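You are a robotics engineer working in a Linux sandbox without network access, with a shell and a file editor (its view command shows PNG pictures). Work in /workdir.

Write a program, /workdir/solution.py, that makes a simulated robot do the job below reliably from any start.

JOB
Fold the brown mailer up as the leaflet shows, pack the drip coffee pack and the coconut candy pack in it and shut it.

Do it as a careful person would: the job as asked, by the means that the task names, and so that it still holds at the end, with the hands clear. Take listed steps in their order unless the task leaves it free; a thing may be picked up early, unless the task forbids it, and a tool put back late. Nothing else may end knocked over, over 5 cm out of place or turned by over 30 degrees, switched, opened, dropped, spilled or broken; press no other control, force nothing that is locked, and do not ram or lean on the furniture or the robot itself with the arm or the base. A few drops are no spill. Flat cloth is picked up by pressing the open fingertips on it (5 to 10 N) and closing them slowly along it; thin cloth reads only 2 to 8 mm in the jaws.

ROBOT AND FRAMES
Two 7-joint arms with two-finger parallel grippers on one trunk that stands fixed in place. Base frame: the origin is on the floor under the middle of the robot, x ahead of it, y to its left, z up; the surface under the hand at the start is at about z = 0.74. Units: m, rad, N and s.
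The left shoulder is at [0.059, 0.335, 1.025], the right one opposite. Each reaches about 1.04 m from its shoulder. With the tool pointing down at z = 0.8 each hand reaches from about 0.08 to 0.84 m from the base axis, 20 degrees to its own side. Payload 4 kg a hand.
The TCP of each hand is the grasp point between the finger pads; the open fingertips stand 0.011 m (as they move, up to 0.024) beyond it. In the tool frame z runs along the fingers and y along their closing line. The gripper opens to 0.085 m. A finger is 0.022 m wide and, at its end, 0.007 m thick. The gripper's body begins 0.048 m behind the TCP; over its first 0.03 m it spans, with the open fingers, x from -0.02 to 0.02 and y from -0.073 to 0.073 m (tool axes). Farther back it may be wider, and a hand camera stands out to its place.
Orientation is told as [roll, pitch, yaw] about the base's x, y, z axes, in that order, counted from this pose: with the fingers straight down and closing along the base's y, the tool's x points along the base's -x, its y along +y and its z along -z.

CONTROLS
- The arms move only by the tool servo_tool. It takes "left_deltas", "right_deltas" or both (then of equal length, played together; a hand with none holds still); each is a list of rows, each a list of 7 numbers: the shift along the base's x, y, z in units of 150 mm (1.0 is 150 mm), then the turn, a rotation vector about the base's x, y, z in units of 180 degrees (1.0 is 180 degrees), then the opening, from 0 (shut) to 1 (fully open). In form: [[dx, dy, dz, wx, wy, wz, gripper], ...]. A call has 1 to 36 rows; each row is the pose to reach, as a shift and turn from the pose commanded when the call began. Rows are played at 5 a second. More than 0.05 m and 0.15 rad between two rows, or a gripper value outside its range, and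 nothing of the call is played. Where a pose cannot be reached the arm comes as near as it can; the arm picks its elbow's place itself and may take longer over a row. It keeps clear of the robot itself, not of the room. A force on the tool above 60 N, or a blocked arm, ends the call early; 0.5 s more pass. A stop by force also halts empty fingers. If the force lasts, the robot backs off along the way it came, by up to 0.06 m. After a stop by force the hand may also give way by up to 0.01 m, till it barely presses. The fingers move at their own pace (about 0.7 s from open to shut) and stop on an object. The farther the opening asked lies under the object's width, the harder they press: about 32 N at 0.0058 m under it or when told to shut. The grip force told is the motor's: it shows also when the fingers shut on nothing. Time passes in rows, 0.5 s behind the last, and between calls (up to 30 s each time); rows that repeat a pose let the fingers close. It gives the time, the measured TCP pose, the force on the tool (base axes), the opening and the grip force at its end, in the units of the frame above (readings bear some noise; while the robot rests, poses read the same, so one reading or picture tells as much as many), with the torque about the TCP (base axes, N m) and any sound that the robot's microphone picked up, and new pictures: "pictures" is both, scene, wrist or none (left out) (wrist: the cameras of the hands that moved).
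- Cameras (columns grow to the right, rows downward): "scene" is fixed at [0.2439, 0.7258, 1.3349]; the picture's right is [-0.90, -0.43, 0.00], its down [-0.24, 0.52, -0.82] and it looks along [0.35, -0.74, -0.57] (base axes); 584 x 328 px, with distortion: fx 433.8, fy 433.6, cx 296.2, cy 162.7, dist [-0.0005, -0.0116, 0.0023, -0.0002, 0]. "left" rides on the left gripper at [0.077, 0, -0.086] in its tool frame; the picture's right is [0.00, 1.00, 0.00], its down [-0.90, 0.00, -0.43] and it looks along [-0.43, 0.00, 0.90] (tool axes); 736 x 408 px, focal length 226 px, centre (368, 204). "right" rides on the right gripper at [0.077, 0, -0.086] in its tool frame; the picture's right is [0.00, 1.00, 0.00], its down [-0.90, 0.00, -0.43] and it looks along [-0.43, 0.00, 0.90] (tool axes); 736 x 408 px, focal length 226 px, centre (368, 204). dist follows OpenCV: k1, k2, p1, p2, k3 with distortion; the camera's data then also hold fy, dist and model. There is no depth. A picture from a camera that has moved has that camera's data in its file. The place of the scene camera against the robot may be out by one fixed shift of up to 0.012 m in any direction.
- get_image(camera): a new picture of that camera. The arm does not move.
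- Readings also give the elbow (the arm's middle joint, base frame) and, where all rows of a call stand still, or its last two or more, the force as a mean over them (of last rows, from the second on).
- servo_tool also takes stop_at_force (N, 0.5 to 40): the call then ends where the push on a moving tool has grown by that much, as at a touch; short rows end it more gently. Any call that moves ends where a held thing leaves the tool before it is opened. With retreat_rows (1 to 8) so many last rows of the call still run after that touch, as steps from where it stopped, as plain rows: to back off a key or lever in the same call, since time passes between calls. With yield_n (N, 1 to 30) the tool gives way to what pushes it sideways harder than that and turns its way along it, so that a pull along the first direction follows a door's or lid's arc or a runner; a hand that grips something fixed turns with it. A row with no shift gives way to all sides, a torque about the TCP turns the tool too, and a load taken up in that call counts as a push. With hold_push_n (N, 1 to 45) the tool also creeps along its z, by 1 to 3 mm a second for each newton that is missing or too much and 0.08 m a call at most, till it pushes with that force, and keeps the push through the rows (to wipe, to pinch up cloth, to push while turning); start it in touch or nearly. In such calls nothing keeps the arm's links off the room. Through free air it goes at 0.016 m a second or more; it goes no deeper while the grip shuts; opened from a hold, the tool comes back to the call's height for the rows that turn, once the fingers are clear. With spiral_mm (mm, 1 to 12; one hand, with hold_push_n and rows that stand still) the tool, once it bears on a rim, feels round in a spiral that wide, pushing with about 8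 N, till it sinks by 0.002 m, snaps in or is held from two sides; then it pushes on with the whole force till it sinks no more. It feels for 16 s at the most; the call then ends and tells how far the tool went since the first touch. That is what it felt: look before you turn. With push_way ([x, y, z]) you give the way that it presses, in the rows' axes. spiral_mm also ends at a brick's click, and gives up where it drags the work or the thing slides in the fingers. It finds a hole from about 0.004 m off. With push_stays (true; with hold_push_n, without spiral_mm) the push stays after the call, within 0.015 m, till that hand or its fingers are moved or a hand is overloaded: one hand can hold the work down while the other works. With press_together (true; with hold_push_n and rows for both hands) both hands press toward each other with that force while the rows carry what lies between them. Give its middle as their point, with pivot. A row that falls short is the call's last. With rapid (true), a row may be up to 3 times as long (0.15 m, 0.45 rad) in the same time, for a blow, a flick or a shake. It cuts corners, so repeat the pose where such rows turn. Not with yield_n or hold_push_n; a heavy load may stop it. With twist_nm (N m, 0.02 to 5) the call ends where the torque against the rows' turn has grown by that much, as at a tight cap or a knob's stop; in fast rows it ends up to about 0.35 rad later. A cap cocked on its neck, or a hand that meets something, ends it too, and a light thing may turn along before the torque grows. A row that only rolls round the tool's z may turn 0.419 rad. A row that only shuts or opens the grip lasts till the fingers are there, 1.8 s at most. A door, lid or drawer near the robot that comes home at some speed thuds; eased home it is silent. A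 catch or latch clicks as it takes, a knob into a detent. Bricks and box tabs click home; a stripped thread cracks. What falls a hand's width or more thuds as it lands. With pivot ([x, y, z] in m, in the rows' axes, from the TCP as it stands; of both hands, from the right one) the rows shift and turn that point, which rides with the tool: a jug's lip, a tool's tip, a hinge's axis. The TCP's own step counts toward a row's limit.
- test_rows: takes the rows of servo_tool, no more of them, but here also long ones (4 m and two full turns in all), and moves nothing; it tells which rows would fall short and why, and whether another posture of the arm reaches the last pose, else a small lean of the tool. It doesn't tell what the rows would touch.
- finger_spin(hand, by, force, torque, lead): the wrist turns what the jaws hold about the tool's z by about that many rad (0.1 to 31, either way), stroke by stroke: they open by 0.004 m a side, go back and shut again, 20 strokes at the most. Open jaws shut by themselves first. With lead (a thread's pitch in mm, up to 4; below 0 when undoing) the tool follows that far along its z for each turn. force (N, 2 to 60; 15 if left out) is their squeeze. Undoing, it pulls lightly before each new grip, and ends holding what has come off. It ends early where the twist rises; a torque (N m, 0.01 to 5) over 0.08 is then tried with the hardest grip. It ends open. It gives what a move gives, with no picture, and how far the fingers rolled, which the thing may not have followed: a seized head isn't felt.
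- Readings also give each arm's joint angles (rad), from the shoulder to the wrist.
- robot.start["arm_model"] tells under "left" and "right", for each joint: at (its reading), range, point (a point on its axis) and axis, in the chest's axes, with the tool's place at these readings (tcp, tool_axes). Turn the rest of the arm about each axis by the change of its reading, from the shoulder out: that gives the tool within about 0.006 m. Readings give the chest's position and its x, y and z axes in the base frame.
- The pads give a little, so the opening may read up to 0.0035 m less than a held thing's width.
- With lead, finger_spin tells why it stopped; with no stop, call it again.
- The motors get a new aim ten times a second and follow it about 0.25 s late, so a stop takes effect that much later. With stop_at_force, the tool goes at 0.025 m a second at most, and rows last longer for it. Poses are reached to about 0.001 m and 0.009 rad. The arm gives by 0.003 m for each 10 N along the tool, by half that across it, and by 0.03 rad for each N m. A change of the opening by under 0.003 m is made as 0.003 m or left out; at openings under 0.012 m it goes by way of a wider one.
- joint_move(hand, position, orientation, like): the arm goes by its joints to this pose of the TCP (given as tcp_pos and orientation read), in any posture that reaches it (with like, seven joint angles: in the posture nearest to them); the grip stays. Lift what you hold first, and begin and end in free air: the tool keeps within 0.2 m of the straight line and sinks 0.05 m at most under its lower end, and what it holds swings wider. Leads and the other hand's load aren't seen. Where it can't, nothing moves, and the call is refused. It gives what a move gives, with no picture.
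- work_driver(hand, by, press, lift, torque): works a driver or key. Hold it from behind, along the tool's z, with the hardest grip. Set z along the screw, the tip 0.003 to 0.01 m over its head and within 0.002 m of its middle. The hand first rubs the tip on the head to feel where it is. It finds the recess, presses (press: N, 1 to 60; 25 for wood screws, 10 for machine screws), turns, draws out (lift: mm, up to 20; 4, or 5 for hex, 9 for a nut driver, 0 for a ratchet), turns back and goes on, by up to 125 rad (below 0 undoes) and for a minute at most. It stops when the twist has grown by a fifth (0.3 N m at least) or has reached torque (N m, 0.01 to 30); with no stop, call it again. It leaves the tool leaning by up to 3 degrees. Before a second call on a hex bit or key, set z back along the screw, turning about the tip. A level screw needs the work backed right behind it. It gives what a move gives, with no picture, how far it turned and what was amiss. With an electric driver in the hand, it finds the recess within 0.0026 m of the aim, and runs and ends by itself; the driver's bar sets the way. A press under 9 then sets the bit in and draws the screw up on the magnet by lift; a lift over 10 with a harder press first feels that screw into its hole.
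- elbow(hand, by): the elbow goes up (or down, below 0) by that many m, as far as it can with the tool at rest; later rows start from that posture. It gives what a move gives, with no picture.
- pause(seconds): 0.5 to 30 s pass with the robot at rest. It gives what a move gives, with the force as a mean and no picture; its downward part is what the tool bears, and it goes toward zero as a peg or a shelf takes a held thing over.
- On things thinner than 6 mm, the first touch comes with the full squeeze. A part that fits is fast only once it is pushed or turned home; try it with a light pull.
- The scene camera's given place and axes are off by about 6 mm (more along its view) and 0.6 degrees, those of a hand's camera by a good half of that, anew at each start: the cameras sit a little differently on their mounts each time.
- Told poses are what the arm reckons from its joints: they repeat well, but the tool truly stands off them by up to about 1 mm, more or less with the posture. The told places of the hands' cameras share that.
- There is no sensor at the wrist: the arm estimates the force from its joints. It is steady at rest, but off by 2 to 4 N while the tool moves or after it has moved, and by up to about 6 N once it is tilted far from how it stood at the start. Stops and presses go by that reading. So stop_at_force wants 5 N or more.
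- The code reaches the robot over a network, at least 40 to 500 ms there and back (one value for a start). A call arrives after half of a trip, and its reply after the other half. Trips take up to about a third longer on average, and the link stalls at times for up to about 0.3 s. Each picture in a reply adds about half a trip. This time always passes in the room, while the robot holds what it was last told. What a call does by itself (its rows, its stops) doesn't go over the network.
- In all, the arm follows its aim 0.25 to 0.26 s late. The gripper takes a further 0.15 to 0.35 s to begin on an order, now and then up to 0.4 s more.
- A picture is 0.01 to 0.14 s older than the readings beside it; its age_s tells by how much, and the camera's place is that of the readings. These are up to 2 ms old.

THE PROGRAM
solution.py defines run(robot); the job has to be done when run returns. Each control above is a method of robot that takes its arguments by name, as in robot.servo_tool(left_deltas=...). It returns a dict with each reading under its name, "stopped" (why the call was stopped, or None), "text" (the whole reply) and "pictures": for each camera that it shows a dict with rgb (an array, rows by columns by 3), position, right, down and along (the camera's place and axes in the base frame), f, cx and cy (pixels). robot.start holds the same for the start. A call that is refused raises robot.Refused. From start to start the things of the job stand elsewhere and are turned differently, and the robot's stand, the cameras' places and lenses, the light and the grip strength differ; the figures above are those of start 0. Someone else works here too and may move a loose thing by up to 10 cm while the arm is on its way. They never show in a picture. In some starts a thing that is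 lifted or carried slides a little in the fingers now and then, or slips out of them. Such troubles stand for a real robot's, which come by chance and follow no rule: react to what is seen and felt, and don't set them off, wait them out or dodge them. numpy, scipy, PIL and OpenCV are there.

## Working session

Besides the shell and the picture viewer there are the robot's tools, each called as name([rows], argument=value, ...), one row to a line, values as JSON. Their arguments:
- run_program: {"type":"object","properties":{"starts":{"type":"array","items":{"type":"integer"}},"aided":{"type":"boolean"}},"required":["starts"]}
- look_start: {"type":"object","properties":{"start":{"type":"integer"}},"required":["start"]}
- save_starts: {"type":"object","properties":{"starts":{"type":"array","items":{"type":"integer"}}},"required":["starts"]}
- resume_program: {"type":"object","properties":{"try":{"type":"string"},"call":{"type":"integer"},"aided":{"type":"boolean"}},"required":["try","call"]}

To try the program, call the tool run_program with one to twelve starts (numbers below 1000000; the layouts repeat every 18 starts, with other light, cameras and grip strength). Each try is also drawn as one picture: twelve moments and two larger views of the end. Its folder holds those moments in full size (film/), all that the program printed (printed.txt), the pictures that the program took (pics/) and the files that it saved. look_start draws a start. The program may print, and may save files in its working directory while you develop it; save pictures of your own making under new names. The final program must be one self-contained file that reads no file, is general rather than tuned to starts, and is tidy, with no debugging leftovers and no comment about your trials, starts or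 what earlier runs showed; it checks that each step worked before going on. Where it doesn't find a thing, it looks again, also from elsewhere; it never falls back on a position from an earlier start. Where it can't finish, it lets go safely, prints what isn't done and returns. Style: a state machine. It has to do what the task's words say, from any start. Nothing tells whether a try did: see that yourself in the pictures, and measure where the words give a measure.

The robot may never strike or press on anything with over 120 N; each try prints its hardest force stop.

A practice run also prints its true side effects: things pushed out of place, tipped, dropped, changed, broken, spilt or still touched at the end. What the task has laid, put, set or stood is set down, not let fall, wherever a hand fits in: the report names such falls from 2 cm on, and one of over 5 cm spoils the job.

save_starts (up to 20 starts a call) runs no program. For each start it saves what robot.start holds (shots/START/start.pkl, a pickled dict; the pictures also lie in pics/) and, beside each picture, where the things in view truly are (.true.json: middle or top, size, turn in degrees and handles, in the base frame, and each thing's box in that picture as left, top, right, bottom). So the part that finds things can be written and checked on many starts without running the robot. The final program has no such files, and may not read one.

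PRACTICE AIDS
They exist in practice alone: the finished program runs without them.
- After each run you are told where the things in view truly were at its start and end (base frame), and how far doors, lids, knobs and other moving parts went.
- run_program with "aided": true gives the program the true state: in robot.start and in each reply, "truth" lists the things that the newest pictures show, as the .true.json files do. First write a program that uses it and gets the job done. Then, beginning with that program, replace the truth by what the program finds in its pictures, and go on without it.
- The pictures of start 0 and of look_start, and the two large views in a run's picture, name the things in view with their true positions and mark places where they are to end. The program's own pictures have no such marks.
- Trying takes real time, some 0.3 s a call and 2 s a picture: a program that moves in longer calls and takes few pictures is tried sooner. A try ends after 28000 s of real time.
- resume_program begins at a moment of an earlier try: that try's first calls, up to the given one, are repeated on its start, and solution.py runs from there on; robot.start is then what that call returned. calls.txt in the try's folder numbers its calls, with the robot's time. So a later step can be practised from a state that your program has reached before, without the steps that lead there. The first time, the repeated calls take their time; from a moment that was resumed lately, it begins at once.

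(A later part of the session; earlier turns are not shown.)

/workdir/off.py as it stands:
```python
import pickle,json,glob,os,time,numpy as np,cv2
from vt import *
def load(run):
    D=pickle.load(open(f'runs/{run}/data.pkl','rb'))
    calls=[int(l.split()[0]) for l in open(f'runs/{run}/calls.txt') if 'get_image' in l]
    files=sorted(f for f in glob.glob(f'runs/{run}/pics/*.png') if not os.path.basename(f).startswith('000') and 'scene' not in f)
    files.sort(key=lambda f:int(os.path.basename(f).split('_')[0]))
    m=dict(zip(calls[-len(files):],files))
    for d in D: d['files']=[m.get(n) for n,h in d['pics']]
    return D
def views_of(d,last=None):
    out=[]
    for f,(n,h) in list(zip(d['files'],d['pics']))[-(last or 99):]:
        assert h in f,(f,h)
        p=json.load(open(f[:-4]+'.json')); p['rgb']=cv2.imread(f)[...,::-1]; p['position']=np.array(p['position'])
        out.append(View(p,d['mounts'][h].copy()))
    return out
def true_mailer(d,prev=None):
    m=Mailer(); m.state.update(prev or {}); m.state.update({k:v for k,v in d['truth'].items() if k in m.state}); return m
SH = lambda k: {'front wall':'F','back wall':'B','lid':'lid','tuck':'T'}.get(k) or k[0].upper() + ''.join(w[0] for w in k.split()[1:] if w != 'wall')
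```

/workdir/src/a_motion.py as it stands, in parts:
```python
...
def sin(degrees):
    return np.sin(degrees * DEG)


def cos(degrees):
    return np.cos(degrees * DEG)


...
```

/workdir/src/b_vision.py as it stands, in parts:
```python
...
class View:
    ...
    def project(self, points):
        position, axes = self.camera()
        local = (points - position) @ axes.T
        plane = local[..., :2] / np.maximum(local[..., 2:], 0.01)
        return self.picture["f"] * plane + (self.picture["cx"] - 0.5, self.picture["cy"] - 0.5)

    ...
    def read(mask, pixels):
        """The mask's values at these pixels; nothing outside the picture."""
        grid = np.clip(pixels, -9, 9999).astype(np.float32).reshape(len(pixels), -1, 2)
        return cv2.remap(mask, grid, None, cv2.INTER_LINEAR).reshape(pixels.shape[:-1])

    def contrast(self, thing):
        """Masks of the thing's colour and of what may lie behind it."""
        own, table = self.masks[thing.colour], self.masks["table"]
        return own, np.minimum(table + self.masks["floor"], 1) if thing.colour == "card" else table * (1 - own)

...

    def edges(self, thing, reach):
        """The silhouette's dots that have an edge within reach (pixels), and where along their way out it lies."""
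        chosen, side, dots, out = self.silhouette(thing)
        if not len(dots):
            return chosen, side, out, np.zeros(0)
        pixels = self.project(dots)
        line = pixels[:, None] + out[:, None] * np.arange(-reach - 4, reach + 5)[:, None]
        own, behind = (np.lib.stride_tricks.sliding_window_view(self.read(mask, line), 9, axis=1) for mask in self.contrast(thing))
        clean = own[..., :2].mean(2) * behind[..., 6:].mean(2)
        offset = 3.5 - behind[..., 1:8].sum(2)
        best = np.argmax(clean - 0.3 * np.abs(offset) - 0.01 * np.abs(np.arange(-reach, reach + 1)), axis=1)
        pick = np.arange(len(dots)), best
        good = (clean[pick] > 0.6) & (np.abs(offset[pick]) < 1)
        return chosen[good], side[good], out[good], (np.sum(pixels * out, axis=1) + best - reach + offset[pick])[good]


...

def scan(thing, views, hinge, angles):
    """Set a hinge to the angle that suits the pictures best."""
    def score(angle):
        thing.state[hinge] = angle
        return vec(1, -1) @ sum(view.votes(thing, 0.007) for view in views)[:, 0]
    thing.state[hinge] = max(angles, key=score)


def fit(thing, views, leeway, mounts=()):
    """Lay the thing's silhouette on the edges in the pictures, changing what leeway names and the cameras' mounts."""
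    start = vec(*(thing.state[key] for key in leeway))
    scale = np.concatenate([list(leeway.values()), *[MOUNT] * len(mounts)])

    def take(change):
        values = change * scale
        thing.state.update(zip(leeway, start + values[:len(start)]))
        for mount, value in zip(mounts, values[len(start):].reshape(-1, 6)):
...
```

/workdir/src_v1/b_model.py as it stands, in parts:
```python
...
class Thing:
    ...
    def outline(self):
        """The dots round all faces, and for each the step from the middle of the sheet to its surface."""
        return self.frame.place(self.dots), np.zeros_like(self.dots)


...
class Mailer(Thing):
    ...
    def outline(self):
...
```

View /workdir/v/m.png

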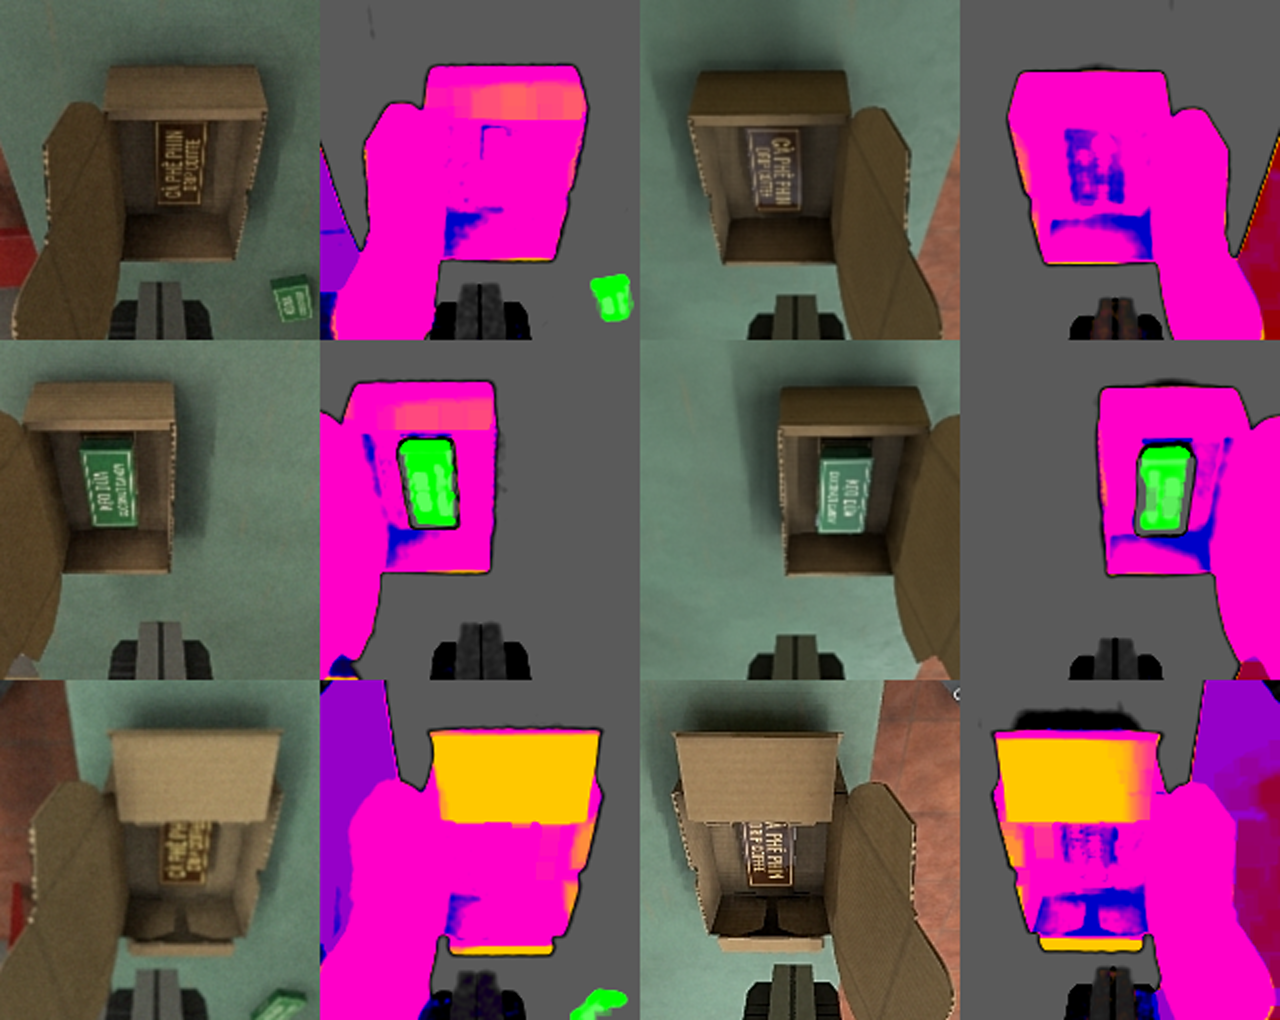

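```bash
cd /workdir && python3 - <<'E'
s=open('src/b_vision.py').read()
s=s.replace('''    def edges(self, thing, reach):''','''    def overlap(self, thing):
        """The pixels of its own colour that the thing would cover, less those of the background."""
        dots, skin = thing.outline()
        own, behind = self.contrast(thing)
        cover = np.zeros(own.shape, np.uint8)
        for surface in (dots - skin, dots + skin):
            pixels = np.round(np.clip(self.project(surface), -3000, 3000) * 8).astype(np.int32)
            for face in thing.faces.values():
                cv2.fillPoly(cover, [pixels[face]], 1, shift=3)
        return own[cover > 0].sum() - behind[cover > 0].sum()

    def edges(self, thing, reach):''')
old=s[s.index('def scan('):s.index('def fit(')]
s=s.replace(old,'''def overlap(thing, views, **changes):
    """How well the thing would fill its colour in the pictures with these changes to its state."""
    state = thing.state
    thing.state = {**state, **changes}
    score = sum(view.overlap(thing) for view in views)
    thing.state = state
    return score


def scan(thing, views, hinge):
    """Set a hinge to another angle if that suits the pictures plainly better. True if it did."""
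    believed = thing.state[hinge]
    scores = {angle: overlap(thing, views, **{hinge: angle}) - 150 - abs(angle - believed) for angle in range(-30, 121, 5)}
    scores[believed] = overlap(thing, views)
    thing.state[hinge] = max(scores, key=scores.get)
    return thing.state[hinge] != believed


def unmoved(thing, views):
    """Whether the thing fills its colour in the pictures better where it is believed to be than a little way off."""
    rivals = [overlap(thing, views, **{key: thing.state[key] + way * step})
              for key, step in (("x", 0.016), ("y", 0.016), ("heading", 9)) for way in (1, -1)]
    return overlap(thing, views) > max(*rivals, 0)


''')
open('src/b_vision.py','w').write(s)
E
cat > o1.py <<'E'
from off import *
for run in ('039_start0','039_start11'):
    prev={}
    for d in load(run):
        if d['kind'] not in ('find_mailer','confirm'): continue
        m=true_mailer(d,prev); prev=dict(m.state)
        if d['kind']!='confirm': continue
        V=views_of(d,2); t0=time.time(); here=overlap(m,V)
        riv=[here-overlap(m,V,**{k:m.state[k]+w*s}) for k,s in (("x", 0.016), ("y", 0.016), ("heading", 9)) for w in (1,-1)]
        t=time.time()-t0; miss=[]
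        for r in (0.012,0.03,0.06,0.1):
            n=0
            for a in range(0,360,45):
                m.state.update(x=prev['x']+r*cos(a),y=prev['y']+r*sin(a)); n+=unmoved(m,V)
            miss.append(int(n))
        print(run[-2:],d['n'],int(here),np.round(riv).astype(int),f'{t:.2f}s',miss)
E
python3 o1.py
```

```text
t0 23 152978 [20602 21077 19438 19696 35560 37225] 0.02s [0, 0, 0, 0]
t0 35 126732 [19019 18861 22955 20638 30235 27921] 0.02s [2, 0, 0, 0]
t0 47 89906 [ 7602  8068 17806 27023 20668 20681] 0.02s [1, 0, 0, 0]
t0 79 42106 [2859 2915 4231 3947 5814 5045] 0.02s [2, 0, 0, 0]
t0 96 147718 [ 5192  6555 12401 12853 13601 13158] 0.02s [0, 0, 0, 0]
t0 106 143545 [23251 20523 10538 18688 27660 25091] 0.02s [0, 0, 0, 0]
t0 126 137307 [17621 14966 14191  6763 17870 21976] 0.02s [1, 0, 0, 0]
t0 146 134447 [15222 13650  6694 12439 18527 16492] 0.02s [1, 0, 0, 0]
t0 183 106904 [13867  7747 18405  8481  9145 13210] 0.02s [1, 0, 0, 0]
t0 222 22749 [2825 4775  103 2745 2851 2311] 0.02s [2, 0, 0, 0]
t0 238 14449 [2925 2361  941 1168 1629 2230] 0.02s [2, 0, 0, 0]
11 32 126483 [20308 14746 19621 22306 26330 30588] 0.02s [2, 0, 0, 0]
11 44 123398 [16454 11950 21319 20510 25254 30381] 0.02s [0, 0, 0, 0]
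11 56 88676 [ 7852  7570 17460 24093 19977 19978] 0.02s [0, 0, 0, 0]
11 89 40575 [3719 1646 4629 3661 4531 6084] 0.02s [1, 0, 0, 0]
11 107 145617 [ 5004  4831 11321 11953 11805 12575] 0.02s [1, 0, 0, 0]
11 117 144327 [24133 15311  6267 17601 23797 21514] 0.02s [1, 0, 0, 0]
11 137 136387 [20621 14207 17160  5816 16325 22378] 0.02s [1, 0, 0, 0]
11 157 136337 [15319 12868  5466 11671 17402 15160] 0.02s [1, 0, 0, 0]
11 192 120025 [16218 10002 21885 10668 11872 17053] 0.02s [1, 0, 0, 0]
11 233 27071 [3177 4686 1062 2092 2904 2302] 0.02s [1, 0, 0, 0]
11 249 21058 [3556 2348 1783 1494 2124 2423] 0.02s [1, 0, 0, 0]
```

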